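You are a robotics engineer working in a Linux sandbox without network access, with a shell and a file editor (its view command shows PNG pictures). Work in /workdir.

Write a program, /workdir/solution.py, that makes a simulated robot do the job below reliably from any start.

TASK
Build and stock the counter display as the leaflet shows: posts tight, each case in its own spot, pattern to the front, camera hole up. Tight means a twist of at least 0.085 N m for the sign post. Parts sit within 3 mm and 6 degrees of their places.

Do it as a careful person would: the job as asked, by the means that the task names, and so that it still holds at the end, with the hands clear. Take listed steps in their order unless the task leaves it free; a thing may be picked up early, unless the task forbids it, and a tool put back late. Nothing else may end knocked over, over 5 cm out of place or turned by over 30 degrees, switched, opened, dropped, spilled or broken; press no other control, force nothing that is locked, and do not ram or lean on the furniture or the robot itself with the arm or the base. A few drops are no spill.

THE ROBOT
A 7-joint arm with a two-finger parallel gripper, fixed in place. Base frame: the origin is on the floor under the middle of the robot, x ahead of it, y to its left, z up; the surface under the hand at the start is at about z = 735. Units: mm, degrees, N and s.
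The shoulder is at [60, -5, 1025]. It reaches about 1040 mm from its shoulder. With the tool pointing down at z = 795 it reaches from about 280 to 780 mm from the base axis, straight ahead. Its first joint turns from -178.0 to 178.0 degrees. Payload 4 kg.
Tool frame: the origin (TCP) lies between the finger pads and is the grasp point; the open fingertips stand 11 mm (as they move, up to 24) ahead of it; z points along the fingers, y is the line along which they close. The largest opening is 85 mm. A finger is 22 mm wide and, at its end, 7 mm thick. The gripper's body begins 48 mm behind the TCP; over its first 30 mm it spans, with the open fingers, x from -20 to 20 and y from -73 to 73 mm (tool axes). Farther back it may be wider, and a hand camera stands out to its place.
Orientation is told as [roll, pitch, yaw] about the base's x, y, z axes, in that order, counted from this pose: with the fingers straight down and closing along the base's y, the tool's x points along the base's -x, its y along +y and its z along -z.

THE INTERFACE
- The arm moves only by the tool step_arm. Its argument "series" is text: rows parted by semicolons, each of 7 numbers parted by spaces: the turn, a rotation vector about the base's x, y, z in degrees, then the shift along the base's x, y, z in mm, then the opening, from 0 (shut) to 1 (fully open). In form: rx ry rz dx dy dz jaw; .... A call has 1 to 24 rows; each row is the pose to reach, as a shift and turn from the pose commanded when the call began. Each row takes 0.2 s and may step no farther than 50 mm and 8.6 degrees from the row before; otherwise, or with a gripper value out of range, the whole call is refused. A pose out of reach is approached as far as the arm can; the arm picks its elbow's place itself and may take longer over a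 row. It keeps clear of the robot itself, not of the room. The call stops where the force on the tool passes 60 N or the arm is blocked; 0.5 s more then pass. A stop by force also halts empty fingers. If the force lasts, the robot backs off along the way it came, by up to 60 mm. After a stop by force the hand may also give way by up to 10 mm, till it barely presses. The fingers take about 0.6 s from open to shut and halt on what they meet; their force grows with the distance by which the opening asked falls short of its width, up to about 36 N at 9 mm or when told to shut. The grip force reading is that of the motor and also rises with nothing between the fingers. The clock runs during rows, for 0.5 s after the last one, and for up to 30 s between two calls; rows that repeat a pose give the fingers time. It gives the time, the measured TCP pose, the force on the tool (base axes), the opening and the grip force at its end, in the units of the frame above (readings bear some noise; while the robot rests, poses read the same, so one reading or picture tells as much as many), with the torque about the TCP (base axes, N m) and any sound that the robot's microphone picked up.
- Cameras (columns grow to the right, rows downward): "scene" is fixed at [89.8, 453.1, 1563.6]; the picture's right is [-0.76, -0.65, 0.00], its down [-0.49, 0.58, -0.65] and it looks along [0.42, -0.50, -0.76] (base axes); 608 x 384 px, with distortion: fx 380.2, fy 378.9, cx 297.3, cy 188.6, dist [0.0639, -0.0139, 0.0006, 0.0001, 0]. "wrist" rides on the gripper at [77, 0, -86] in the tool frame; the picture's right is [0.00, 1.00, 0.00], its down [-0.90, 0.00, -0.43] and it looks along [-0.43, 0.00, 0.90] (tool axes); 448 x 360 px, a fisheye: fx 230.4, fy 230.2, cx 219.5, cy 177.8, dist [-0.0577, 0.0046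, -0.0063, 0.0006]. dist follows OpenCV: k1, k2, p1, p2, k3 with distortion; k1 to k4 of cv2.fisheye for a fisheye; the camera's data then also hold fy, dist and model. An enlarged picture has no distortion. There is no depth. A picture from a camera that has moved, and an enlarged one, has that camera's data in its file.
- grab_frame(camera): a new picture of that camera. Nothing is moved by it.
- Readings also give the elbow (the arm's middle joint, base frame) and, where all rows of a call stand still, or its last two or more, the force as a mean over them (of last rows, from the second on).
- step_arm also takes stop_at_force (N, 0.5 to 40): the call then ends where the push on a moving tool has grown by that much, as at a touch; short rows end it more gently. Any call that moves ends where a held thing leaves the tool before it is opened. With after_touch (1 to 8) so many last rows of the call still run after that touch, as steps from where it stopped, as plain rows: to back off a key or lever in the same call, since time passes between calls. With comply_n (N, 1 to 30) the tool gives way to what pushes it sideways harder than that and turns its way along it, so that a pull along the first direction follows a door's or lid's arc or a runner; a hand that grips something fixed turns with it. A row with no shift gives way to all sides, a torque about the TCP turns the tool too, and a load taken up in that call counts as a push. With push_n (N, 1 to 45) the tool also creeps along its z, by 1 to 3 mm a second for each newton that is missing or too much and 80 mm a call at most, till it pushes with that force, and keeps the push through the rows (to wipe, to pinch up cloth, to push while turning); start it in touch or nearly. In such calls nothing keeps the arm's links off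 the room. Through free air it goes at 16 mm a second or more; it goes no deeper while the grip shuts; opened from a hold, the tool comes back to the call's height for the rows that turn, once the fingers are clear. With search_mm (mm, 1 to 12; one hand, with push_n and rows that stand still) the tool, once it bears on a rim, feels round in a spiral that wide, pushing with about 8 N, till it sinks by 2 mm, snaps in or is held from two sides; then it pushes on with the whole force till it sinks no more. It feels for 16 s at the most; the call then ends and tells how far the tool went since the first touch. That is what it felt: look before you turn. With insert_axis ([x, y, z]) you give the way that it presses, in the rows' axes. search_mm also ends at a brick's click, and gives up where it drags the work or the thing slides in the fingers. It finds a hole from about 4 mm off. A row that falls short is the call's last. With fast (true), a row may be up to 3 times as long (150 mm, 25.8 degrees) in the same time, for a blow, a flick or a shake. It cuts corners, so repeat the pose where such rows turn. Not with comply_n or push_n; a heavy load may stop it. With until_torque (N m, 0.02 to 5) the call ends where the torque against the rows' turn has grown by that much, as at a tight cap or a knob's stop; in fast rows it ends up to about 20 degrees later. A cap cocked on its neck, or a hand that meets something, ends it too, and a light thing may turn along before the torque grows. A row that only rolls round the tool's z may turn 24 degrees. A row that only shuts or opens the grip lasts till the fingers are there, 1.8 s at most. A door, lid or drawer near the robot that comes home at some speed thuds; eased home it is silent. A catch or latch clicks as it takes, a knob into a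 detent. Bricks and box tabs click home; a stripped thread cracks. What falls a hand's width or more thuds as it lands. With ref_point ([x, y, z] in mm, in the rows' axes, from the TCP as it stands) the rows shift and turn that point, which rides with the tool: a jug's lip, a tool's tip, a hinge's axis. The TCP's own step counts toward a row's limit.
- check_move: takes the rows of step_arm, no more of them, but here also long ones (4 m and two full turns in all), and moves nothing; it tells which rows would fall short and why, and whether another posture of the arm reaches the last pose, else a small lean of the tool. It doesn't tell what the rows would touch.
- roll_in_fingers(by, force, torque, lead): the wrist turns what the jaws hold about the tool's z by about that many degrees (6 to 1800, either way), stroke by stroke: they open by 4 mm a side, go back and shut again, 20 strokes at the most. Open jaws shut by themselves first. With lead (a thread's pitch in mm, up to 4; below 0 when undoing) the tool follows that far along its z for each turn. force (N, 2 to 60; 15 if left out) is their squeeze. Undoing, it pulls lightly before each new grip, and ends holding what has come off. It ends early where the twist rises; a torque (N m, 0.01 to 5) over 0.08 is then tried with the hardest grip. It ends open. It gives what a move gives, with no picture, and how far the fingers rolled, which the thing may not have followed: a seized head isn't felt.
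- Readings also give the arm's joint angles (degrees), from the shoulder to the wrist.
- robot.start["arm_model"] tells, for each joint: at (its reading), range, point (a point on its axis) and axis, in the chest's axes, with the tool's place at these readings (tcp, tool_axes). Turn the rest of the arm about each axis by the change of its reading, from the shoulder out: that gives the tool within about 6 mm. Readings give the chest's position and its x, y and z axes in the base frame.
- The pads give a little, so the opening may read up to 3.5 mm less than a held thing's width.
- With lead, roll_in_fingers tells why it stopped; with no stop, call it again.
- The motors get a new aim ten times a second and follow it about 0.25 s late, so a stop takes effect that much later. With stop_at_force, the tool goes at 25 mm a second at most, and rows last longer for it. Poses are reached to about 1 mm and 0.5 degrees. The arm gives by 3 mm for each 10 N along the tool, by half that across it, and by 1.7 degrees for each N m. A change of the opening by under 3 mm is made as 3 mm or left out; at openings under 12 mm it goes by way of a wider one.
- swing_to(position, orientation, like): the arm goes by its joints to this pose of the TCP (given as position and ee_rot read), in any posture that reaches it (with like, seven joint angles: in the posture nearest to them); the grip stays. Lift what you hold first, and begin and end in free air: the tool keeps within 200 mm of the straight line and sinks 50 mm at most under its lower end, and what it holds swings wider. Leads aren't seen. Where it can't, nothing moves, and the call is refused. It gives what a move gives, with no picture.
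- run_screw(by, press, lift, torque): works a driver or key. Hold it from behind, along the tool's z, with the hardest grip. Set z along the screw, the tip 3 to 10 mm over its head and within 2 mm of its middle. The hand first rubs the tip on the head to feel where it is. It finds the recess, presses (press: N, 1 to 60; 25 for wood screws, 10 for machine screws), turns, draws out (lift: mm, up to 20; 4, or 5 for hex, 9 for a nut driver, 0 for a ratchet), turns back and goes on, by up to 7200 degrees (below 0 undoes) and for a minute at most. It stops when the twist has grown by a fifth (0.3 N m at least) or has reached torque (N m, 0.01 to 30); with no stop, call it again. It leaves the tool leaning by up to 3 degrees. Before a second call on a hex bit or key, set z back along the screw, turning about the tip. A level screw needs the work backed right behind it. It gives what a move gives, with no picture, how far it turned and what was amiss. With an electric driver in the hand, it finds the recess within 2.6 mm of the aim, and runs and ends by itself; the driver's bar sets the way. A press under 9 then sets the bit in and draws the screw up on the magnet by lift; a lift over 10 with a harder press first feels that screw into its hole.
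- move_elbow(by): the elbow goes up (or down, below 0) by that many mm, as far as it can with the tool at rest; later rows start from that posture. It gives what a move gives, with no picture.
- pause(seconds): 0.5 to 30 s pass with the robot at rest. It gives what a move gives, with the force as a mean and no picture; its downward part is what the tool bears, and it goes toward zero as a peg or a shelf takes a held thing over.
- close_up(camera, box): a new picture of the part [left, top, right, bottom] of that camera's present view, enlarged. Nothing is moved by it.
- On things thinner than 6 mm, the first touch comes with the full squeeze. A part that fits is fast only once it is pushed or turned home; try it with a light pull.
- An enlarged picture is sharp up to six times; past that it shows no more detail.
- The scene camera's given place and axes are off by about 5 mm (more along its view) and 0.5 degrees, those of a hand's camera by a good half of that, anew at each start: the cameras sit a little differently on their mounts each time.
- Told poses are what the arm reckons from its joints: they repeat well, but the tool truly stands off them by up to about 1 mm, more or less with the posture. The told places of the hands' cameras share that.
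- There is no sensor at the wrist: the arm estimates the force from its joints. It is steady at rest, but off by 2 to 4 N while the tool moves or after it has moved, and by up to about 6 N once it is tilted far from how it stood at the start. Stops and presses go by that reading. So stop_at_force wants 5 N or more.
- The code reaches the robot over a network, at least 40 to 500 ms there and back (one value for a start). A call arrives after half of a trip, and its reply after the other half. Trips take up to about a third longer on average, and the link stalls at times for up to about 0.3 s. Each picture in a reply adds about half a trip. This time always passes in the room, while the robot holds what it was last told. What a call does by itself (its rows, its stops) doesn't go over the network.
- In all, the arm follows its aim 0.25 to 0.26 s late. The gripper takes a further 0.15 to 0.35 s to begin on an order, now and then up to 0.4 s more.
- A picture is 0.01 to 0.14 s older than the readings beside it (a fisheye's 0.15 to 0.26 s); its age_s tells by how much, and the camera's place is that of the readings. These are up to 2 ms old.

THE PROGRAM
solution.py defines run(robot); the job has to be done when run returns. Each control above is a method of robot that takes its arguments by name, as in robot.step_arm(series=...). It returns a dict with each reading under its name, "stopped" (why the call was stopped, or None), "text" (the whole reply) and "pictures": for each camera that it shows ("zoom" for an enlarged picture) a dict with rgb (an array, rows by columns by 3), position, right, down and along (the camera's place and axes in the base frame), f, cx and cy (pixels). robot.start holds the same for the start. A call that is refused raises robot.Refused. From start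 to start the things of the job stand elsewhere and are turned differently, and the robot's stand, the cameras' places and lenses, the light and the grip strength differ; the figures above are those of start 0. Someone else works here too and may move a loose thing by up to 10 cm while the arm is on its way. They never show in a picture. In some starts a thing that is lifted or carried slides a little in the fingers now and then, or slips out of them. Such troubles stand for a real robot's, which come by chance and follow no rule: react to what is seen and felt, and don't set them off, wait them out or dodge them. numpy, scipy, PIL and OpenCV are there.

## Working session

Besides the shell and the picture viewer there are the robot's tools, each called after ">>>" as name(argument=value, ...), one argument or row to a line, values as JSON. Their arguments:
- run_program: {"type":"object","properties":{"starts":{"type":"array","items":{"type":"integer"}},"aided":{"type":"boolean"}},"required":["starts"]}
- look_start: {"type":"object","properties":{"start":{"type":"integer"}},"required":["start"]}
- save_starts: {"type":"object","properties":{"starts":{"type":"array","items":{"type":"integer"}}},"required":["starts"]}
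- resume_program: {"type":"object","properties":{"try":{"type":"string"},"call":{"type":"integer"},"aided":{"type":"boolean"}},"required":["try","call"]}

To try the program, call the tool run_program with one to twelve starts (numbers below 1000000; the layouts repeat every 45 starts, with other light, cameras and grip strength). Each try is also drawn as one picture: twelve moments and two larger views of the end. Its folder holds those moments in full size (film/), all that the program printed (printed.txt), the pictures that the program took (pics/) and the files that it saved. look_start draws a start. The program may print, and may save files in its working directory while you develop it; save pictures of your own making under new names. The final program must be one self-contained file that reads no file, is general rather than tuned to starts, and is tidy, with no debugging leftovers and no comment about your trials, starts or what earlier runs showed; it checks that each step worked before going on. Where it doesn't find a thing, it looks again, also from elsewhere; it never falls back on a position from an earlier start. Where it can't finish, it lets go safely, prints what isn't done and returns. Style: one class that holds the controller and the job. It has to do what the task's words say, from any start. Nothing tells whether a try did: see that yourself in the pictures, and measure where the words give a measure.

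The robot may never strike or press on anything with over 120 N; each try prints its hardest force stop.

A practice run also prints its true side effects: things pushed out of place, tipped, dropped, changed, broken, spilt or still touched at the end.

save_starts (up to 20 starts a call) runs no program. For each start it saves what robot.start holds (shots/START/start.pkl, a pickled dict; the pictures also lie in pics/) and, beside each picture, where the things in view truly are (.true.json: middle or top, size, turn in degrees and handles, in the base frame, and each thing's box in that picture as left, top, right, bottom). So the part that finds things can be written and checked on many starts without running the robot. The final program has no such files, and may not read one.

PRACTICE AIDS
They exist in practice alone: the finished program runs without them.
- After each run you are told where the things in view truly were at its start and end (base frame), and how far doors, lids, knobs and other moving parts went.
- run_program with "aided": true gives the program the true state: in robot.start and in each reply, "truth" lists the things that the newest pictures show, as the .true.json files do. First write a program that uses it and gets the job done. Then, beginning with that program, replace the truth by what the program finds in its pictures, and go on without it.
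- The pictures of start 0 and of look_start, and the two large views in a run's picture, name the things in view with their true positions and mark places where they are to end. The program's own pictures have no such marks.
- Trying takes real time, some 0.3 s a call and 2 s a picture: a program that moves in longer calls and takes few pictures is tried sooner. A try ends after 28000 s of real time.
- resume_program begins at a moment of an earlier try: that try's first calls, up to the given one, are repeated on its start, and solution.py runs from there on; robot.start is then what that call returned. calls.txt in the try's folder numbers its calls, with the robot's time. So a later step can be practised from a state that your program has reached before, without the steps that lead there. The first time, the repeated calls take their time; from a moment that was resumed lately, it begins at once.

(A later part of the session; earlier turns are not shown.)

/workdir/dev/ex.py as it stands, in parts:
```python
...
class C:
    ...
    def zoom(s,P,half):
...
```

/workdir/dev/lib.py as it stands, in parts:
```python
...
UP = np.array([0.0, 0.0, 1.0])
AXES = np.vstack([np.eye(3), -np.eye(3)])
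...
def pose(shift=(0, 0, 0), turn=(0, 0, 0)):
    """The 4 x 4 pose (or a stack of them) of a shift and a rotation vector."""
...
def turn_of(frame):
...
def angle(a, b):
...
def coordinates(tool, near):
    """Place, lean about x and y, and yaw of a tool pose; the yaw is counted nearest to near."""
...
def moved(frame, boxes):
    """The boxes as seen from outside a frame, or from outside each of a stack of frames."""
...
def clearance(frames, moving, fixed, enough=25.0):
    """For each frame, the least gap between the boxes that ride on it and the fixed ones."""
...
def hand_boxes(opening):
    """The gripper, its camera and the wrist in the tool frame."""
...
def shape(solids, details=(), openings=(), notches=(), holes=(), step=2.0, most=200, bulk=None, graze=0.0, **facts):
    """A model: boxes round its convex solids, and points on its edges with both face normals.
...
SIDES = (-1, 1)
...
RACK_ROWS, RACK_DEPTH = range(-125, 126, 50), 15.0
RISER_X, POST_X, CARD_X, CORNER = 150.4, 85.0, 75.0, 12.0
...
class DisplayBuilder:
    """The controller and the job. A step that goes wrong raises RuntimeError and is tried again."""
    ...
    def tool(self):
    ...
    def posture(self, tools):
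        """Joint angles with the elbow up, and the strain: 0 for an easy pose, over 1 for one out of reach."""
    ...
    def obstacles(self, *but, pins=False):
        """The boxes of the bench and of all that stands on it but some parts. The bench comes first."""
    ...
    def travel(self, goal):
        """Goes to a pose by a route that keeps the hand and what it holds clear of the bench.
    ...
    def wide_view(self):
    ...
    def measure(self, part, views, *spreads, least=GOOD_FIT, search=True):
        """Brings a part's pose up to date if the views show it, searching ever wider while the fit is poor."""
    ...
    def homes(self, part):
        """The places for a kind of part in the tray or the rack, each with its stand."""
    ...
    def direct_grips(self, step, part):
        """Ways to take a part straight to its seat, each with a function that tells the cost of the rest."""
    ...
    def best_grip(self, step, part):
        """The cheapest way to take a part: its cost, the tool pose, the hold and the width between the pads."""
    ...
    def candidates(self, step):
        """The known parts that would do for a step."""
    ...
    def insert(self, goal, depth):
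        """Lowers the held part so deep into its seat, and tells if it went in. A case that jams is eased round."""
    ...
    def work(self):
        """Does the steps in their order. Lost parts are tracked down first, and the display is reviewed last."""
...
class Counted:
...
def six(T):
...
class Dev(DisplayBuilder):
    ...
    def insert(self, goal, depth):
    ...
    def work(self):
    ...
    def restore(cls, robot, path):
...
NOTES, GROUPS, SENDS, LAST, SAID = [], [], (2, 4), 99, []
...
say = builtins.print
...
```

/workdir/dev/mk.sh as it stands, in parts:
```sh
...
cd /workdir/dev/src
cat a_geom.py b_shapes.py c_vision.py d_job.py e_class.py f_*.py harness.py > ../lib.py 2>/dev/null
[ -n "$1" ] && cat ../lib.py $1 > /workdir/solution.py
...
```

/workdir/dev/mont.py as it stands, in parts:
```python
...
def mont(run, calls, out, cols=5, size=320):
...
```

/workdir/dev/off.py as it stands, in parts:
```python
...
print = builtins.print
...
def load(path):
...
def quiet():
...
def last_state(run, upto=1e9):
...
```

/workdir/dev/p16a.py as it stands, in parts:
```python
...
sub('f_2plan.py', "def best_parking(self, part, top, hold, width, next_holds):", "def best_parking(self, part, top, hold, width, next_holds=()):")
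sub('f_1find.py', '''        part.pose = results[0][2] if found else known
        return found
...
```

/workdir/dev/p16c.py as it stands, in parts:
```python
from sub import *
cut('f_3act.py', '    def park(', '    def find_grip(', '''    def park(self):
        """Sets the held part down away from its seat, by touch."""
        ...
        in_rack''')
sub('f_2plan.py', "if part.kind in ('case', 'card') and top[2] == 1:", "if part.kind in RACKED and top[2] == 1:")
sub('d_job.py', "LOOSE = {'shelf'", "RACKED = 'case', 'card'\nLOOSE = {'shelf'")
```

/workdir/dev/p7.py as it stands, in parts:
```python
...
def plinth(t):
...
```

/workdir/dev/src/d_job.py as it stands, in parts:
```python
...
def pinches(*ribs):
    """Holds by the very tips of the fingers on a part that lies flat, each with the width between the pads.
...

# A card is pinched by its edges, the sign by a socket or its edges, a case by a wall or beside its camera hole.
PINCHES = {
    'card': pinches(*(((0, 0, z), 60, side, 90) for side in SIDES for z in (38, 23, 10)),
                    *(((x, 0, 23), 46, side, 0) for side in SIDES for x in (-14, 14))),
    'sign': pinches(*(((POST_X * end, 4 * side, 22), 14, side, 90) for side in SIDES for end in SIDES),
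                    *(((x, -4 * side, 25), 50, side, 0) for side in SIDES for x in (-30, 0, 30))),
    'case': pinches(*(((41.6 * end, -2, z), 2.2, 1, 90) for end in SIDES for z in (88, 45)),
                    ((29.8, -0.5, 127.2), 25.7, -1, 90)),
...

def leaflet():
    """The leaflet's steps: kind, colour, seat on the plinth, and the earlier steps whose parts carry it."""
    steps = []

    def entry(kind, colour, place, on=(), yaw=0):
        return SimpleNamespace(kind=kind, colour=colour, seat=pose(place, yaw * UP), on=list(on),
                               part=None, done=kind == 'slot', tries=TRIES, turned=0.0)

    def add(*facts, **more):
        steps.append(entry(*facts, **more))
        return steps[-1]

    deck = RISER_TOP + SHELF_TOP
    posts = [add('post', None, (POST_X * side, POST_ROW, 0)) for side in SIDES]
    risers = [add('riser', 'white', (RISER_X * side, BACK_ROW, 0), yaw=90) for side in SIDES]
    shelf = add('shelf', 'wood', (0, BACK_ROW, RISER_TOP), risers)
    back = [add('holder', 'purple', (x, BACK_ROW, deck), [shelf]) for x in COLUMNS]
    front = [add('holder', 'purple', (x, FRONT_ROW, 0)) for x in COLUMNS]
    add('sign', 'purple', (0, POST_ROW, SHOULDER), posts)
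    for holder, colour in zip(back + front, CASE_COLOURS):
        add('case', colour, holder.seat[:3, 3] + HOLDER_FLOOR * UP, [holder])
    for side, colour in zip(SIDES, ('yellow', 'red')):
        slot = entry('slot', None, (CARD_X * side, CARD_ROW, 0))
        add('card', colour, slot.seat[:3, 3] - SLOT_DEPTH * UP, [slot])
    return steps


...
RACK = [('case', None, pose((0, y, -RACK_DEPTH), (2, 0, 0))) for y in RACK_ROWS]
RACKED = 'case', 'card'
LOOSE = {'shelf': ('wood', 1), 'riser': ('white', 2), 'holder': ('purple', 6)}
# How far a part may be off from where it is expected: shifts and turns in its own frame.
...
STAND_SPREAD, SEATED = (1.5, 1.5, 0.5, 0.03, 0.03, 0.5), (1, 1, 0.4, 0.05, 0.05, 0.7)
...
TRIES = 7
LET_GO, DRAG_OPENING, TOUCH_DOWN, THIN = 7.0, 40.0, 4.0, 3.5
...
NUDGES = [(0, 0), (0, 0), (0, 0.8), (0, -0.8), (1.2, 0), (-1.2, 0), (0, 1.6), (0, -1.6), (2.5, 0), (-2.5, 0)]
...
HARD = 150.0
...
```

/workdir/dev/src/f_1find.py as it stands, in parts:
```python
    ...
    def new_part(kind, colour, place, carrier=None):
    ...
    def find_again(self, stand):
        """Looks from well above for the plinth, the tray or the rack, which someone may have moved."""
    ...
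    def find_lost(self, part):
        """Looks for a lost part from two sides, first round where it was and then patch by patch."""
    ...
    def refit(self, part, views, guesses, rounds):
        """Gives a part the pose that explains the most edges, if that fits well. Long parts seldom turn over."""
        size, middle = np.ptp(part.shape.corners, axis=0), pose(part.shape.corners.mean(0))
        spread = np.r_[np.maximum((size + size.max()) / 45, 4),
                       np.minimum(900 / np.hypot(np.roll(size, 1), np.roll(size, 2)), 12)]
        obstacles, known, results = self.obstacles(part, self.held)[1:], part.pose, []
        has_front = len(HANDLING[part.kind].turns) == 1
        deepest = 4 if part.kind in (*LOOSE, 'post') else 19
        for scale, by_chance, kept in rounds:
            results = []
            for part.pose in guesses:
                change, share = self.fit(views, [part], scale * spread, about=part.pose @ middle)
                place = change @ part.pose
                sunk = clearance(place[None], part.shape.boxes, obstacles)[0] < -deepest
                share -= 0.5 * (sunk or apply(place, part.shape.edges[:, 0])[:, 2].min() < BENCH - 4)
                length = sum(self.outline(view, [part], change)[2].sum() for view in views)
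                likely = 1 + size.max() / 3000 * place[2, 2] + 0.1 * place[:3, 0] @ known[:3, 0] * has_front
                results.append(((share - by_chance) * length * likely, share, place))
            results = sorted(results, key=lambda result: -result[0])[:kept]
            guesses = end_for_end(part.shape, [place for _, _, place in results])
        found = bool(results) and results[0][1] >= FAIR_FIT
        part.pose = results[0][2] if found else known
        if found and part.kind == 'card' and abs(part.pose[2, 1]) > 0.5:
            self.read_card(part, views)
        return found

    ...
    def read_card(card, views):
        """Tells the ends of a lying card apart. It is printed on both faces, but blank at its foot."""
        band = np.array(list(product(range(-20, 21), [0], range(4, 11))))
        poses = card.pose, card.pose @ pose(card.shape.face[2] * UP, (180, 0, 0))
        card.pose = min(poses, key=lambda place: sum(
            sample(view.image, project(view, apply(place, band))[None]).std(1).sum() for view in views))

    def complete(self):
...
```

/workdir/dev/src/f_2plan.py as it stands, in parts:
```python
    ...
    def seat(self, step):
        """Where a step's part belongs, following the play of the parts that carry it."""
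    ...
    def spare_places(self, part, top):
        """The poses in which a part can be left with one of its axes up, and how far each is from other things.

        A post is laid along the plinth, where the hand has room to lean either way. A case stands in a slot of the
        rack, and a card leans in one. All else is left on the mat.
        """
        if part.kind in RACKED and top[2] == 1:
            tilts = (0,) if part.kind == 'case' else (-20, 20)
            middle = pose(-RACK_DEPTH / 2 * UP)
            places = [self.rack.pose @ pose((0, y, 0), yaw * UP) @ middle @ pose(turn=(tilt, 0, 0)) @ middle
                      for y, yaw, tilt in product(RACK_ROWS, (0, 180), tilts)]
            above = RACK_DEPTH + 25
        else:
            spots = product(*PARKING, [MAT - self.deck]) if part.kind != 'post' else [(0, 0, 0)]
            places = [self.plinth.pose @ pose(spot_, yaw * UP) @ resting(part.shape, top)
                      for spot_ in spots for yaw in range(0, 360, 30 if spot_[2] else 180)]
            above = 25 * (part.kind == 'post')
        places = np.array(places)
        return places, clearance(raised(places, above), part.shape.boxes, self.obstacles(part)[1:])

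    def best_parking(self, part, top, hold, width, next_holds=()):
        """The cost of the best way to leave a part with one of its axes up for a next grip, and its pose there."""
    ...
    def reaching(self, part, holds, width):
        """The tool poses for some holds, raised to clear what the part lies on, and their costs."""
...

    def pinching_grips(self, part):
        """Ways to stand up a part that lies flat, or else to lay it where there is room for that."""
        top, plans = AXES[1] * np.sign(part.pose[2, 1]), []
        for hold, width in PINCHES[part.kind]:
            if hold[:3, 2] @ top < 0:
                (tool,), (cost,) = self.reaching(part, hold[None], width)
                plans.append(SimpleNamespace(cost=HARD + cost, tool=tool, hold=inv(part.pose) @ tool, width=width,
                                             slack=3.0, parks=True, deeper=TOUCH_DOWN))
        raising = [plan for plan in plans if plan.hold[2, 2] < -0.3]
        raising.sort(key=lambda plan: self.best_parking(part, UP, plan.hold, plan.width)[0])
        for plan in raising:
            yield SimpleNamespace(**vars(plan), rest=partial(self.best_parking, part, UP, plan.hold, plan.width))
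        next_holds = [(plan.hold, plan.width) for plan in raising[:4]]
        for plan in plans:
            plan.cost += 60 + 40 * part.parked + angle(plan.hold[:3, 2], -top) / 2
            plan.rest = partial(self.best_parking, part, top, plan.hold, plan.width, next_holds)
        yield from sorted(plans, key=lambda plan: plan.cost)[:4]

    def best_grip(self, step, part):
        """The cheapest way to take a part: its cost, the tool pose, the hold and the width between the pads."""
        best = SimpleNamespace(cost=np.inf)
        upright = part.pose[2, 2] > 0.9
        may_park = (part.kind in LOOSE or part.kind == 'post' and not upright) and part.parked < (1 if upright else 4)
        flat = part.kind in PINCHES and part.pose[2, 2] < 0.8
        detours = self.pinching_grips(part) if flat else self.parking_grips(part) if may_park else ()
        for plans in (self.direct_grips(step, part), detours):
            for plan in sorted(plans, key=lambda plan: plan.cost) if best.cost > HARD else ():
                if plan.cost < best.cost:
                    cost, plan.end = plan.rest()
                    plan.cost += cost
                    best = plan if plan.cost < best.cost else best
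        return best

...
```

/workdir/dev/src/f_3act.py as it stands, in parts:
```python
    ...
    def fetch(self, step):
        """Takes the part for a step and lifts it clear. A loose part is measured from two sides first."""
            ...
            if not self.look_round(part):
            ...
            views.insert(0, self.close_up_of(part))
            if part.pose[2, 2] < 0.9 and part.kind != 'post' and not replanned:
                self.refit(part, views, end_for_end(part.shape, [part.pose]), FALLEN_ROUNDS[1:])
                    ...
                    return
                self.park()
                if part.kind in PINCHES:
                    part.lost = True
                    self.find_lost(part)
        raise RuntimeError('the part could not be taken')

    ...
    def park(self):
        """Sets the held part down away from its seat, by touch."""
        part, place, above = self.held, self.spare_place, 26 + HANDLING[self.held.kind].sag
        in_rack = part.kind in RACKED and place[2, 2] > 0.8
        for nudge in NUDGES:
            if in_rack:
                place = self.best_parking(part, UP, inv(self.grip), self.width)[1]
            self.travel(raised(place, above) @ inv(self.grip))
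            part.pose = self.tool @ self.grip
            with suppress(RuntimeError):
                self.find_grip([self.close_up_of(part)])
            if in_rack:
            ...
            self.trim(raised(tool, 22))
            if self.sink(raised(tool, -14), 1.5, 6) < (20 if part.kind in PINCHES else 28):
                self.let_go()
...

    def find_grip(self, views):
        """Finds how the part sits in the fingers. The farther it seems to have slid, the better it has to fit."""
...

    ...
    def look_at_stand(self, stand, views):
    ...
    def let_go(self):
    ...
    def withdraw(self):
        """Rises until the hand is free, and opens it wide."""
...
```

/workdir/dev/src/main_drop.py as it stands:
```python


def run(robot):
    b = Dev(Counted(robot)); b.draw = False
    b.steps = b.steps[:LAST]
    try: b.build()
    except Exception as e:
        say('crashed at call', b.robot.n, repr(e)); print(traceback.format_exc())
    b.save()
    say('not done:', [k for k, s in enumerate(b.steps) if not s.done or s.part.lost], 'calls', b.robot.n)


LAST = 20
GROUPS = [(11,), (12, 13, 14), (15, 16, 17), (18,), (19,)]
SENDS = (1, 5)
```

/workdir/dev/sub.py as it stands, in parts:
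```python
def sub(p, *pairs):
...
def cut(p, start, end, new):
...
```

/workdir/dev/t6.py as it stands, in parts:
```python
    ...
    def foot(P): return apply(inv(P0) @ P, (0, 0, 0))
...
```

View /workdir/tmp/m.png

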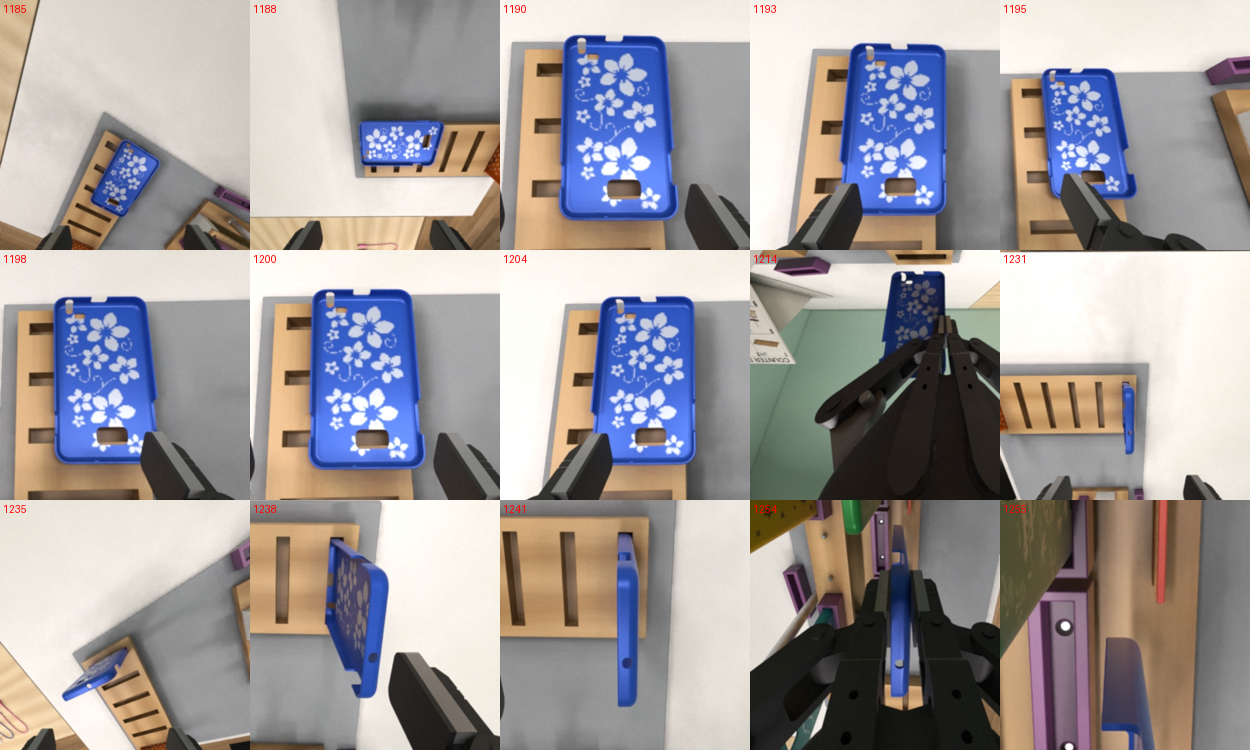

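```bash
cd /workdir/dev; grep -v "fit#" ../runs/062_start104/log.txt | awk '/=== step 11 sign purple install/{n++} n>=2' | cut -c1-170 | head -8; cat > t72.py <<'E'
from off import *
quiet()
for run, call in (('101', 1197), ('108', 1465), ('108', 1767), ('102', 1192)):
    b = load(f'/workdir/runs/062_start{run}/st/{call}.pkl')
    step = [s for s in b.steps[18:] if s.part is not None and s.part.lost][0]; part = step.part
    mid = pose((0, 0, 7.5)); t = np.sign(turn_of(inv(part.pose) @ b.rack.pose)[0]) 
    rel = inv(b.rack.pose) @ part.pose
    tilt = np.degrees(np.arcsin(part.pose[2, 1]))
    part.pose = part.pose @ mid @ pose(turn=(7 * np.sign(tilt), 0, 0)) @ inv(mid)
    print(run, step.colour, six(inv(b.rack.pose) @ part.pose), part.pose[2, :3], part.pose[:3, 3])
    b.misses = []
    plans = sorted(b.direct_grips(step, part), key=lambda p: p.cost)
    for p in plans[:4]: print('   %.0f + %.0f' % (p.cost, p.rest()[0]), coordinates(p.hold, 0), b.posture(p.tool))
    p = b.best_grip(step, part); print('  best', p.cost, coordinates(p.hold, 0))
b = last_state('062_start96', 790)
for s in b.steps[16:]:
    if s.part is not None: print(s.kind, s.colour, s.part.lost, six(inv(b.plinth.pose) @ s.part.pose))
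print(six(inv(b.plinth.pose) @ b.tray.pose), b.robot.n)
step = b.steps[18]; part = b.candidates(step)[0]; print(six(inv(b.plinth.pose) @ part.pose))
plans = sorted(b.direct_grips(step, part), key=lambda p: p.cost)
for p in plans[:4]: print('   %.0f + %.0f' % (p.cost, p.rest()[0]), coordinates(p.hold, 0), b.posture(p.tool))
E
python t72.py; ls ../runs/062_start96/st | sort -n | tr '\n' ' '
```

```text
=== step 11 sign purple install
  take sign purple hold [ 85.    29.83  29.31 -50.    -0.   -90.  ] cost 188.4 parks tool [ 580.48  109.48  813.95   27.58  -28.68 -140.35] j (array([ -4.21,  40.03,   0.
  NOTE cost 188 parks
  sank, left 0.2 F [2.1, 0.3, 3.0]
sign: the fingers did not close on the part
== saved at call 861 clock 2192.7 real 2300
=== step 11 sign purple install
sign: the part was not seen from close by
101 yellow [  0.    21.6  -14.18 -27.    -0.    -0.  ] [ 0.   -0.45  0.89] [400.83 378.54 748.71]
   10 + 1283 [  0.   -13.28  51.39  44.    -0.    90.  ] (array([ 55.29,  40.  ,   0.  , 102.89,   0.  ,  30.3 , 101.02]), np.float64(0.0))
   19 + 1319 [ -0.   -19.78  51.39  44.    -0.    90.  ] (array([ 55.89,  39.39,   0.  , 103.47,   0.  ,  30.5 , 100.43]), np.float64(0.0))
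   35 + 945 [  0.   -11.23  51.93  36.    -0.   -90.  ] (array([ 51.03,  41.34,   0.  ,  97.05,   0.  ,  36.49, -60.06]), np.float64(0.0))
   39 + 1303 [  0.    -4.73  51.93  36.    -0.   -90.  ] (array([ 50.5 ,  41.97,   0.  ,  96.37,   0.  ,  36.46, -59.47]), np.float64(0.0))
  best 567.3665295294658 [  0.    -7.16  51.84  22.    -0.   -90.  ]
108 yellow [  0.    21.6  -14.18   0.    42.02 175.03] [0.   0.45 0.89] [158.94 630.23 750.46]
   5 + 3011 [  0.     7.16  51.84 -22.     0.    90.  ] (array([ 78.9 ,  63.7 ,   0.  ,  45.42,   0.  ,  75.04, -32.86]), np.float64(0.0))
   5 + 2259 [  0.     5.59  51.49 -17.     0.    90.  ] (array([ 77.62,  68.73,   0.  ,  34.84,   0.  ,  84.91, -31.55]), np.float64(0.07562784660354639))
   6 + 3154 [  0.     7.16  51.84 -22.     0.   -90.  ] (array([ 78.9 ,  63.7 ,   0.  ,  45.42,   0.  ,  75.04, 147.14]), np.float64(0.0))
   6 + 3373 [  0.     5.59  51.49 -17.     0.   -90.  ] (array([ 77.62,  68.73,   0.  ,  34.84,   0.  ,  84.91, 148.45]), np.float64(0.07562784660354639))
  best 938.6216058031639 [ 0.   -9.16 50.46  8.   -0.   90.  ]
108 yellow [ -6.35  30.04  49.56   1.41 176.86 -13.1 ] [-0.05 -0.15 -0.99] [160.05 640.76 814.64]
   1841 + 15 [ -12.88  -53.35 -218.28   44.     -0.    -90.  ] (array([100.4 ,  71.27,   0.  ,  98.6 ,   0.  , 121.12,  12.95]), np.float64(1.7119840086708336))
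   1842 + 15 [ -12.88  -53.35 -218.28   44.     -0.     90.  ] (array([ 100.4 ,   71.27,    0.  ,   98.6 ,    0.  ,  121.12, -167.05]), np.float64(1.7119840086708336))
   1848 + 15 [ -12.92  -46.99 -219.23   44.     -0.    -90.  ] (array([ 99.73,  71.36,   0.  ,  97.88,   0.  , 120.61,  13.4 ]), np.float64(1.6608829082233911))
   1854 + 14 [ -12.83  -59.71 -217.34   44.     -0.     90.  ] (array([ 101.08,   71.19,    0.  ,   99.3 ,    0.  ,  121.61, -167.5 ]), np.float64(1.761402751630142))
  best 235.53602500300738 [  0.   -22.05   9.97 120.    -0.   -90.  ]
102 red [  0.    71.6  -14.18 -27.    -0.     0.  ] [-0.   -0.45  0.89] [ 85.94 693.97 750.44]
   8 + 565 [ -0.   -11.23  51.93  36.    -0.   -90.  ] (array([ 89.89,  62.89,   0.  ,  47.42,   0.  ,  63.47, -47.84]), np.float64(0.0))
   9 + 565 [ -0.   -11.23  51.93  36.    -0.    90.  ] (array([ 89.89,  62.89,   0.  ,  47.42,   0.  ,  63.47, 132.16]), np.float64(0.0))
   10 + 807 [ -0.   -13.28  51.39  44.    -0.   -90.  ] (array([ 92.69,  58.78,   0.  ,  58.62,   0.  ,  52.08, -56.48]), np.float64(0.0))
   10 + 40 [ -0.    -8.97  52.04  28.    -0.   -90.  ] (array([ 87.29,  69.4 ,   0.  ,  32.07,   0.  ,  77.78, -42.55]), np.float64(0.25399882809073965))
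  best 25.32646887606765 [-0.   -8.97 52.04 28.   -0.   90.  ]
case blue True [ -57.31 -116.66   62.55    1.78    0.09   -0.32]
[295.15  10.43  -1.86  -0.    -0.    -0.05] 0
[240.08 -64.52 -11.87  -0.    -0.    -0.05]
   0 + 1253 [  0.     0.    49.11   0.     0.   -90.  ] (array([14.96, 47.97,  0.  , 81.9 ,  0.  , 50.12, 30.18]), np.float64(0.0))
   1 + 2105 [ 0.    0.   49.11  0.    0.   90.  ] (array([  14.96,   47.97,    0.  ,   81.9 ,    0.  ,   50.12, -149.82]), np.float64(0.0))
   2 + 1910 [  0.    -2.66  50.46   8.    -0.   -90.  ] (array([12.4 , 44.2 ,  0.  , 91.02,  0.  , 38.24, 37.97]), np.float64(0.0))
   2 + 1589 [  0.     2.66  50.46  -8.     0.   -90.  ] (array([17.18, 52.57,  0.  , 71.75,  0.  , 62.82, 25.8 ]), np.float64(0.0))
31.pkl 64.pkl 108.pkl 141.pkl 171.pkl 207.pkl 239.pkl 277.pkl 311.pkl 348.pkl 388.pkl 421.pkl 460.pkl 479.pkl 540.pkl 584.pkl 616.pkl 650.pkl 671.pkl 716.pkl 801.pkl 805.pkl 835.pkl 865.pkl 895.pkl 938.pkl 968.pkl 1017.pkl 1026.pkl 1042.pkl 1101.pkl 1130.pkl 
```

```bash
cd /workdir/dev; cat > t73.py <<'E'
from off import *
quiet()
for run, call in (('101', 1197),):
    b = load(f'/workdir/runs/062_start{run}/st/{call}.pkl')
    step = [s for s in b.steps[18:] if s.part is not None and s.part.lost][0]; part = step.part
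    mid = pose((0, 0, 7.5)); tilt = np.degrees(np.arcsin(part.pose[2, 1]))
    part.pose = part.pose @ mid @ pose(turn=(7 * np.sign(tilt), 0, 0)) @ inv(mid)
    b.misses = []
    for p in b.direct_grips(step, part):
        c = coordinates(p.hold, 0)
        if c[3] > 0 and c[1] > -9: print('   %.0f + %.0f' % (p.cost, p.rest()[0]), c, b.posture(p.tool)[1].round(2), clearance(p.tool[None], hand_boxes(71), b.obstacles(part)[1:]))
    for p in b.parts:
        if p.kind == 'case': print(p.colour, six(inv(b.plinth.pose) @ p.pose), p.lost)
E
python t73.py
```

```text
   2350 + 363 [ 0.   -2.66 50.46  8.   -0.   90.  ] 0.0 [-30.57]
   2064 + 258 [ 0.   -3.32 50.73 10.   -0.   90.  ] 0.0 [-27.]
   1635 + 155 [ 0.  -4.3 51.1 13.  -0.  90. ] 0.0 [-21.51]
   1700 + 133 [-0.   -5.59 51.49 17.   -0.   90.  ] 0.0 [-22.34]
   1449 + 127 [ 0.   -7.16 51.84 22.   -0.   90.  ] 0.0 [-19.04]
   1089 + 697 [ 0.   -8.97 52.04 28.   -0.   90.  ] 0.0 [-14.17]
   2349 + 347 [  0.    -2.66  50.46   8.    -0.   -90.  ] 0.0 [-30.57]
   2063 + 248 [  0.    -3.32  50.73  10.    -0.   -90.  ] 0.0 [-27.]
   1635 + 151 [  0.   -4.3  51.1  13.   -0.  -90. ] 0.0 [-21.51]
   1070 + 133 [ -0.    -5.59  51.49  17.    -0.   -90.  ] 0.0 [-13.95]
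   440 + 127 [  0.    -7.16  51.84  22.    -0.   -90.  ] 0.0 [-5.04]
   114 + 697 [  0.    -8.97  52.04  28.    -0.   -90.  ] 0.0 [-0.17]
   2706 + 797 [  0.     3.84  50.46   8.    -0.   -90.  ] 0.0 [-34.77]
   2542 + 693 [  0.     3.18  50.73  10.    -0.   -90.  ] 0.0 [-32.79]
   2098 + 591 [  0.    2.2  51.1  13.   -0.  -90. ] 0.0 [-27.3]
   1511 + 569 [  0.     0.91  51.49  17.    -0.   -90.  ] 0.0 [-19.75]
   795 + 559 [  0.    -0.66  51.84  22.    -0.   -90.  ] 0.0 [-9.98]
   328 + 1106 [  0.    -2.47  52.04  28.    -0.   -90.  ] 0.0 [-3.23]
   39 + 1303 [  0.    -4.73  51.93  36.    -0.   -90.  ] 0.0 [2.92]
   369 + 1559 [  0.    -6.78  51.39  44.    -0.   -90.  ] 0.0 [-3.78]
orange [ 1.64 26.62 78.68 -0.63  0.01  0.68] False
white [-381.38  -19.74   -9.12   -0.     -0.      3.62] False
green [100.7  -31.12  10.18  -0.65   0.01   0.05] False
teal [-97.71  24.93  79.4   -0.98   0.01   0.15] False
yellow [-198.54  -56.74   43.34   -2.18   89.85    2.13] True
blue [  1.4  -30.67  10.25  -0.71   0.01  -0.24] False
```

```bash
cd /workdir/dev; cat > p16d.py <<'E'
from sub import *
cut('f_2plan.py', '    def pinching_grips(', '    def best_grip(', '''    def pinching_grips(self, step, part):
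        """Ways to stand up a part that lies flat, or else to lay it where there is room for that."""
        top, plans = AXES[1] * np.sign(part.pose[2, 1]), []
        for hold, width in PINCHES[part.kind]:
            if hold[:3, 2] @ top < 0:
                (tool,), (cost,) = self.reaching(part, hold[None], width)
                plans.append(SimpleNamespace(cost=HARD + cost, tool=tool, hold=inv(part.pose) @ tool, width=width,
                                             slack=3.0, parks=True, deeper=TOUCH_DOWN))
        seated = self.new_part(part.kind, part.colour, self.seat(step))
        fitting = [(plan.hold, plan.width) for plan in cheapest(self.direct_grips(step, seated))[:4]]
        raising = [plan for plan in plans if plan.hold[2, 2] < -0.3]
        for plan in raising:
            yield SimpleNamespace(**vars(plan), rest=partial(self.best_parking, part, UP, plan.hold, plan.width, fitting))
        raising.sort(key=lambda plan: self.best_parking(part, UP, plan.hold, plan.width)[0])
        for plan in plans:
            plan.cost += 60 + 40 * part.parked + angle(plan.hold[:3, 2], -top) / 2
            plan.rest = partial(self.best_parking, part, top, plan.hold, plan.width,
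                                [(other.hold, other.width) for other in raising[:4]])
        yield from cheapest(plans)[:4]

''')
sub('f_2plan.py',
'''            yield SimpleNamespace(**vars(plan), rest=partial(self.best_parking, part, UP, plan.hold, plan.width, fitting))
''', '''            rest = partial(self.best_parking, part, UP, plan.hold, plan.width, fitting)
            yield SimpleNamespace(**vars(plan), rest=rest)
''',
"self.pinching_grips(part) if flat", "self.pinching_grips(step, part) if flat",
"for plan in sorted(plans, key=lambda plan: plan.cost) if best.cost > HARD else ():", "for plan in cheapest(plans) if best.cost > HARD else ():",
"if part.kind in RACKED and top[2] == 1:", "if part.kind in PINCHES and top[2] == 1:",
"else (-20, 20)", "else (-23, 23)")
sub('d_job.py', "RACKED = 'case', 'card'\n", "",
'''    'sign': pinches(*(((POST_X * end, 4 * side, 22), 14, side, 90) for side in SIDES for end in SIDES),
                    *(((x, -4 * side, 25), 50, side, 0) for side in SIDES for x in (-30, 0, 30))),
''', '',
"# A card is pinched by its edges, the sign by a socket or its edges, a case by a wall or beside its camera hole.",
"# A card is pinched by its edges, a case by a side wall or beside its camera hole.",
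'''def leaflet():''', '''def cheapest(plans):
    return sorted(plans, key=lambda plan: plan.cost)


def leaflet():''')
sub('f_3act.py', '''                self.park()
                if part.kind in PINCHES:
                    part.lost = True
                    self.find_lost(part)
''', '''                self.park()
''', "if part.pose[2, 2] < 0.9 and part.kind != 'post' and not replanned:", "if part.pose[2, 2] < 0.85 and part.kind != 'post' and not replanned:",
'''        in_rack = part.kind in RACKED and place[2, 2] > 0.8
        for nudge in NUDGES:
            if in_rack:
                place = self.best_parking(part, UP, inv(self.grip), self.width)[1]
''', '''        for nudge in NUDGES:
''', '''            if in_rack:
                slot = inv(self.rack.pose) @ place
                if not self.measure(self.rack, [self.wide_view()], STAND_SPREAD):
                    self.find_again(self.rack)
                place = self.rack.pose @ slot
''', '''            place = self.spare_place = self.follow_rack(place) if part.kind in PINCHES else place
''', "(20 if part.kind in PINCHES else 28)", "(28 if part.kind in (*LOOSE, 'post') else 20)",
'''    def find_grip(self, views):''', '''    def follow_rack(self, place):
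        """Brings a place up to date if it is in a slot of the rack, which may have been moved."""
        slot = inv(self.rack.pose) @ place
        if (np.abs(slot[:3, 3] + RACK_DEPTH * UP) < (*self.rack.shape.face[:2], 5)).all():
            if not self.measure(self.rack, [self.wide_view()], STAND_SPREAD):
                self.find_again(self.rack)
        return self.rack.pose @ slot

    def find_grip(self, views):''')
sub('f_1find.py', "if found and part.kind == 'card' and abs(part.pose[2, 1]) > 0.5:", "if found and part.kind == 'card':",
'''        """Tells the ends of a lying card apart. It is printed on both faces, but blank at its foot."""
''', '''        """Tells the ends of a card apart. It is printed on both faces, but blank at its foot, on which it stands."""
''', '''        card.pose = min(poses, key=lambda place: sum(
''', '''        card.pose = min(poses, key=lambda place: (place[2, 2] < 0.75) * (1 + sum(
''', "for view in views))\n", "for view in views)))\n")
E
python p16d.py; ./mk.sh main_drop.py; cat > t74.py <<'E'
from off import *
import time
quiet()
for run, call, k in (('062_start102', 1100, 19), ('062_start108', 1400, 18), ('062_start101', 1150, 18), ('062_start90', 1250, 19), ('059_start113', 1003, 18)):
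    fs = sorted(int(os.path.basename(f)[:-4]) for f in glob.glob(f'/workdir/runs/{run}/st/*.pkl'))
    for c in fs[::-1]:
        b = load(f'/workdir/runs/{run}/st/{c}.pkl'); step = b.steps[k]; part = step.part
        if part is not None and abs(part.pose[2, 1]) > 0.9 and b.held is None: break
    else: print(run, 'none'); continue
    b.misses = []; part.parked = 0
    print(run, c, six(inv(b.plinth.pose) @ part.pose))
    for _ in range(4):
        t = time.time(); p = b.best_grip(step, part)
        print('   %.0f' % p.cost, p.parks, coordinates(p.hold, 0), '%.1fs' % (time.time() - t), six(inv(b.rack.pose) @ p.end) if p.parks else '')
        if not p.parks or p.cost > 450: break
        part.pose = p.end; part.parked += 1
        if part.pose[2, 2] > 0.8:
            mid = pose((0, 0, 7.5)); part.pose = part.pose @ mid @ pose(turn=(4 * np.sign(part.pose[2, 1]), 0, 0)) @ inv(mid)
E
python t74.py
```

```text
062_start102 1394 [  23.   -180.    -15.92   69.28  -69.28  -69.28]
   171 True [  0.    21.91  41.86 -50.    -0.    90.  ] 2.3s [ -0.   -72.07 -14.4   23.     0.     0.  ]
   14 False [ 0.   -5.59 51.49 17.   -0.   90.  ] 0.4s 
062_start108 none
062_start101 1404 [-368.47  -70.85    3.94  -70.61   -0.4    -4.57]
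   240 True [  0.   -19.11  23.    90.     0.    90.  ] 2.8s [151.66 -43.77 -20.42 -54.76 -88.17  88.17]
   172 True [  0.   -21.91  41.86  50.     0.    90.  ] 1.8s [  0.   -27.93 -14.4  -23.     0.    -0.  ]
   29 False [  0.   -12.09  51.49  17.    -0.    90.  ] 0.2s 
062_start90 1859 [-344.36   18.29   24.62  -72.53  -66.78   72.54]
   170 True [ -0.05 -22.33  41.86  50.     0.   -90.  ] 1.8s [  0.    72.07 -14.4  -23.    -0.     0.  ]
   49 False [ -0.    -4.73  51.93  36.    -0.   -90.  ] 0.3s 
059_start113 1003 [ 192.18 -137.58  -15.66  -69.15    2.28   -3.06]
   172 True [ -0.   -21.71  41.86  50.     0.   -90.  ] 1.7s [  0.    72.07 -14.4  -23.     0.    -0.  ]
   11 False [-0.   -5.59 51.49 17.   -0.   90.  ] 0.2s 
```

```bash
cd /workdir/dev; python - <<'E'
from sub import *
sub('f_2plan.py', "flat = part.kind in PINCHES and part.pose[2, 2] < 0.8", "flat = part.kind in PINCHES and part.pose[2, 2] < 0.8 and self.rack is not None")
sub('f_3act.py', "place = self.spare_place = self.follow_rack(place) if part.kind in PINCHES else place", "if part.kind in PINCHES and self.rack is not None:\n                place = self.spare_place = self.follow_rack(place)")
E
cd src; cat > main_flat.py <<'E'


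def run(robot):
    b = Dev.restore(Counted(robot, 996), '/workdir/runs/057_start113/st/1174.pkl')
    b.reading = robot.start; b.opening = 85.0; b.draw = False
    step = b.steps[18]; step.done = False; step.tries = TRIES
    step.part.lost = True; step.part.carrier = None; step.part.pose = b.homes(step.part)[0][0]
    b.look_at_stand(b.plinth, [b.wide_view()])
    b.review = lambda: b.__dict__.update(upset=False, reviewed=True)
    def save():
        r = b.__dict__.pop('review'), b.__dict__.pop('save'); b.save(); b.review, b.save = r
    b.save = save
    try:
        DisplayBuilder.work(b)
        for k, spot_, turn in ((19, (290, -20, 45), (0, 0, 30)), (17, (120, -190, 10), (-25, 0, 0)), (19, (-40, -115, 30), (10, 0, -20))):
            step = b.steps[k]; step.done = False; step.tries = TRIES; step.part.carrier = None; step.part.parked = 0
            b.fetch(step)
            b.travel(b.plinth.pose @ pose(spot_, turn) @ inv(b.grip))
            b.let_go(); b.withdraw(); step.part.lost = True
            SAID.clear(); say('dropped', k)
            DisplayBuilder.work(b)
            if not step.done: break
    except Exception as e:
        say('crashed at call', b.robot.n, repr(e)); print(traceback.format_exc())
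    b.save()
    say('not done:', [k for k, s in enumerate(b.steps) if not s.done or s.part.lost], 'calls', b.robot.n)
E
cd ..; ./mk.sh main_flat.py
```

```text
(no output)
```

>>> resume_program(
  try="056_start113",
  call=996,
)

```text
start 113: the program ran to its end; ended at 2867 s after 256 calls; force stops 0; side effects: none; picture: runs/063_start113/film.png
truly, at the start (base frame, mm): display plinth middle [403.0, 339.0, 756.0], turned -45.0 degrees; white riser middle [437.0, 58.0, 774.0], turned 156.0 degrees; white riser middle [514.0, -23.0, 774.0], turned -158.0 degrees; display shelf middle [293.0, 230.0, 749.0], turned -45.0 degrees; header sign middle [661.0, 95.0, 782.0], turned 45.0 degrees; yellow price card middle [527.0, 124.0, 770.0], turned -45.0 degrees; red offer card middle [562.0, 159.0, 770.0], turned -45.0 degrees; purple case holder middle [113.0, 389.0, 754.0], turned -45.0 degrees; teal wave phone case middle [122.0, 589.0, 822.0], turned -45.0 degrees; purple case holder middle [148.0, 424.0, 754.0], turned -45.0 degrees; orange dotted phone case middle [16.0, 483.0, 822.0], turned -45.0 degrees; purple case holder middle [184.0, 460.0, 754.0], turned -45.0 degrees; yellow star phone case middle [158.0, 624.0, 822.0], turned -45.0 degrees; purple case holder middle [219.0, 495.0, 754.0], turned -45.0 degrees; white heart phone case middle [51.0, 518.0, 822.0], turned -45.0 degrees; purple case holder middle [384.0, 635.0, 748.0], turned 113.0 degrees
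truly, at the end (base frame, mm): display plinth middle [403.0, 341.0, 756.0], turned -45.0 degrees; white riser middle [317.0, 467.0, 792.0], turned -45.0 degrees; white riser middle [529.0, 255.0, 792.0], turned 135.0 degrees; display shelf middle [423.0, 361.0, 827.0], turned 135.0 degrees; header sign middle [453.0, 392.0, 1019.0], turned 135.0 degrees; yellow price card middle [162.0, 631.0, 767.0], turned -45.0 degrees; red offer card middle [409.0, 240.0, 772.0], turned -45.0 degrees; purple case holder middle [311.0, 390.0, 772.0], turned 135.0 degrees; teal wave phone case middle [352.0, 431.0, 912.0], turned -45.0 degrees; purple case holder middle [493.0, 290.0, 842.0], turned -45.0 degrees; orange dotted phone case middle [423.0, 361.0, 912.0], turned -45.0 degrees; purple case holder middle [453.0, 249.0, 772.0], turned -46.0 degrees; yellow star phone case middle [493.0, 290.0, 912.0], turned -45.0 degrees; purple case holder middle [382.0, 320.0, 772.0], turned 135.0 degrees; white heart phone case middle [312.0, 390.0, 842.0], turned -45.0 degrees; purple case holder middle [423.0, 361.0, 842.0], turned -45.0 degrees
18 card [1003] found [ 191. -138.  -16.] up [-0.   -0.94  0.35]
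18 card [1008] cost 172 parks [1025] caught 11 [1060] caught 12 card: a move was stopped: stopped in row 8: the force on the tool chan
18 card card: a move was stopped: stopped in row 8: the force on the tool chan
18 card card: a move was stopped: stopped in row 8: the force on the tool chan
18 card [1096] slid [ 0.1  1.1 -0.3  0.   3.7  0. ] card: a move was stopped: stopped in row 8: the force on the tool chan
18 card [1102] slid [ 0.   1.   0.2 -0.2  3.1 -0. ] card: a move was stopped: stopped in row 8: the force on the tool chan
18 card card: a move was stopped: stopped in row 8: the force on the tool chan
18 card [1131] caught 11 [1141] caught 10 [1158] caught 7 [1162] slid [-0.3  3.2  0.2 -0.7  8.2  0.1] card: the part cannot be fitted as it is held
dropped 19
19 card [1176] caught 16 [1209] found [296. -18.  -1.] up [ 0.01 -0.01  1.  ]
19 card [1239] search>-0ok
crashed at call 1252 RuntimeError('the part was not seen from close by')
not done: [17, 18] calls 1252
```

```bash
cd /workdir; cut -c1-200 runs/063_start113/log.txt | sed -n '16,62p' | grep -v "plinth 0\.\|slot 0\."; python - <<'E'
import sys; sys.path.insert(0,'dev')
from off import *
from mont import *
looks = [int(l.split()[0]) for l in open('runs/063_start113/calls.txt') if 'close_up' in l]
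looks=[c for c in looks if c>1015][:8]; print(looks)
fs = sorted(glob.glob('runs/063_start113/pics/*zoom.png'), key=lambda f:int(os.path.basename(f).split('_')[0]))
mont('063_start113', [int(os.path.basename(f).split('_')[0]) for f in fs[4:12]], 'tmp/m.png', 4, 310)
E
```

```text
  NOTE found [ 191. -138.  -16.] up [-0.   -0.94  0.35]
=== step 18 card yellow install
   [1008] fit#574 card 0.90 d=[ 0. -0.  0. -0. -0. -0.] -> [476.29 138.73 758.46 103.52 -46.23 -31.83]
   [1008] fit#575 card 0.90 d=[-0.    0.    0.01 -0.   -0.01  0.  ] -> [ 476.28  138.73  758.45  -52.94 -118.55   81.42]
   [1008] fit#576 card 0.90 d=[-0.   -0.   -0.01 -0.    0.01 -0.  ] -> [444.29 110.1  741.95  34.56  77.23 112.45]
   [1008] fit#577 card 0.90 d=[ 0.  0. -0. -0.  0.  0.] -> [444.29 110.1  741.96 -64.65  28.94 -42.04]
   [1008] fit#578 card 0.90 d=[ 0.  0. -0. -0. -0. -0.] -> [444.29 110.1  741.96 -64.65  28.94 -42.04]
   [1008] fit#579 card 0.90 d=[-0.   -0.   -0.01 -0.    0.01 -0.  ] -> [444.29 110.1  741.96  34.56  77.23 112.45]
   [1008] fit#580 card 0.90 d=[-0.    0.    0.01 -0.   -0.01  0.  ] -> [ 476.28  138.73  758.45  -52.94 -118.55   81.42]
   [1008] fit#581 card 0.90 d=[ 0. -0.  0. -0.  0.  0.] -> [476.29 138.73 758.46 103.52 -46.23 -31.83]
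   [1008] fit#582 card 0.90 d=[-0.  0.  0.  0.  0. -0.] -> [ 476.28  138.73  758.45  -52.94 -118.55   81.42]
   [1008] fit#583 card 0.90 d=[-0.    0.   -0.   -0.   -0.01 -0.  ] -> [476.29 138.73 758.45 103.52 -46.23 -31.83]
   [1008] fit#584 card 0.90 d=[-0.   -0.    0.   -0.    0.01  0.  ] -> [444.29 110.1  741.96 -64.65  28.94 -42.04]
   [1008] fit#585 card 0.90 d=[-0. -0. -0.  0. -0.  0.] -> [444.29 110.09 741.95  34.56  77.23 112.45]
   [1008] fit#586 card 0.90 d=[ 0. -0.  0. -0. -0.  0.] -> [444.29 110.1  741.96 -64.65  28.94 -42.04]
  take card yellow hold [  0.   -21.71  41.86  50.     0.   -90.  ] cost 172.4 parks tool [ 467.62  130.95  777.24  -12.63   14.17 -138.15] j (array([22.3 , 48.17,  0.  , 90.34,  0.  , 59.67, 14.92]),
  NOTE cost 172 parks
  sank, left 0.7 F [0.4, -1.7, 1.5]
  taken width 59.9 force [0.2, -1.3, 0.4] [19.7, 45.3, -4.1, 89.6, 9.9, 63.7, 13.3]
   [1021] fit#587 card 0.97 d=[-0.79  0.07 -0.41 -0.54 -0.    0.73] -> [157.22 622.86 783.71 -21.5    8.99 -45.51]
   [1022] fit#588 rack 0.87 d=[-0.27 -0.18  0.59  0.   -0.    0.02] -> [106.42 572.63 764.3    0.01   0.   -45.09]
   [1025] step_arm stopped: stopped in row 19: the force on the tool changed by as much as was asked; the commanded pose now lies on the row's line, as far along as the tool got [156.9, 622.9, 791.8] 
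  NOTE caught 11
  sank, left 11.4 F [0.6, -0.8, 0.8]
  let go at [-372.73   26.65  -11.05  -22.89    0.2    -0.41] F [0.6, -0.8, 0.8]
   [1037] fit#589 card 0.74 d=[-1.9   0.19 -0.37 -0.82 -0.03  0.04] -> [156.14 624.87 749.49 -22.57   9.36 -44.38]
  take card yellow hold [-0.   -5.59 51.49 17.   -0.   90.  ] cost 10.5  tool [167.24 635.95 798.86  -4.81   4.82  44.96] j (array([ 78.62,  64.02,   0.  ,  45.09,   0.  ,  76.6 , 147.42]), np.float64
  sank, left 0.4 F [-0.7, -0.7, 3.1]
  taken width 59.9 force [-0.9, -0.5, 0.6] [72.8, 64.0, -19.4, 41.5, 13.4, 82.1, 140.0]
   [1052] fit#590 card 0.52 d=[ 0.62  0.11  1.3  -0.17  0.    0.09] -> [303.32 347.86 777.08  -0.07   0.13 -44.16]
  lined up card end [0.  0.  1.5 0.  0.  0. ] grip [-0.02 -3.85 52.09 19.08 -0.29 89.95] [50.6, 26.3, -8.9, 125.7, 32.2, 14.1, 137.4]
   [1055] fit#593 card 0.85 d=[-0.2  -0.06 -0.13  0.01  0.    0.1 ] -> [302.25 346.42 762.49   0.04   0.31 -45.11]
   [1060] step_arm stopped: stopped in row 4: the force on the tool changed by as much as was asked; the commanded pose now lies on the row's line, as far along as the tool got [299.6, 343.9, 814.0] [
  NOTE caught 12
  sank, left 12.1 F [-0.5, -0.4, 1.4]
   [1063] fit#596 card 0.55 d=[ 0.12  0.02 -0.67 -0.05  0.   -0.01] -> [302.3  346.14 778.88  -1.16  -2.93 -45.15]
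  lined up card end [ 0.18  0.    3.07  0.   -3.    0.  ] grip [-0.12 -3.77 51.21 20.54 -0.28 90.06] [64.2, 25.9, 3.5, 127.5, 37.1, 11.4, 128.6]
   [1066] fit#599 card 0.83 d=[ 0.25 -0.13 -0.35  0.06  0.01 -0.01] -> [301.85 346.21 764.02  -1.11  -2.91 -44.84]
   [1070] step_arm stopped: stopped in row 8: the force on the tool changed by as much as was asked; the commanded pose now lies on the row's line, as far along as the tool got [297.8, 344.9, 814.7] [
[1021, 1034, 1037, 1052, 1055, 1063, 1066, 1073]
```

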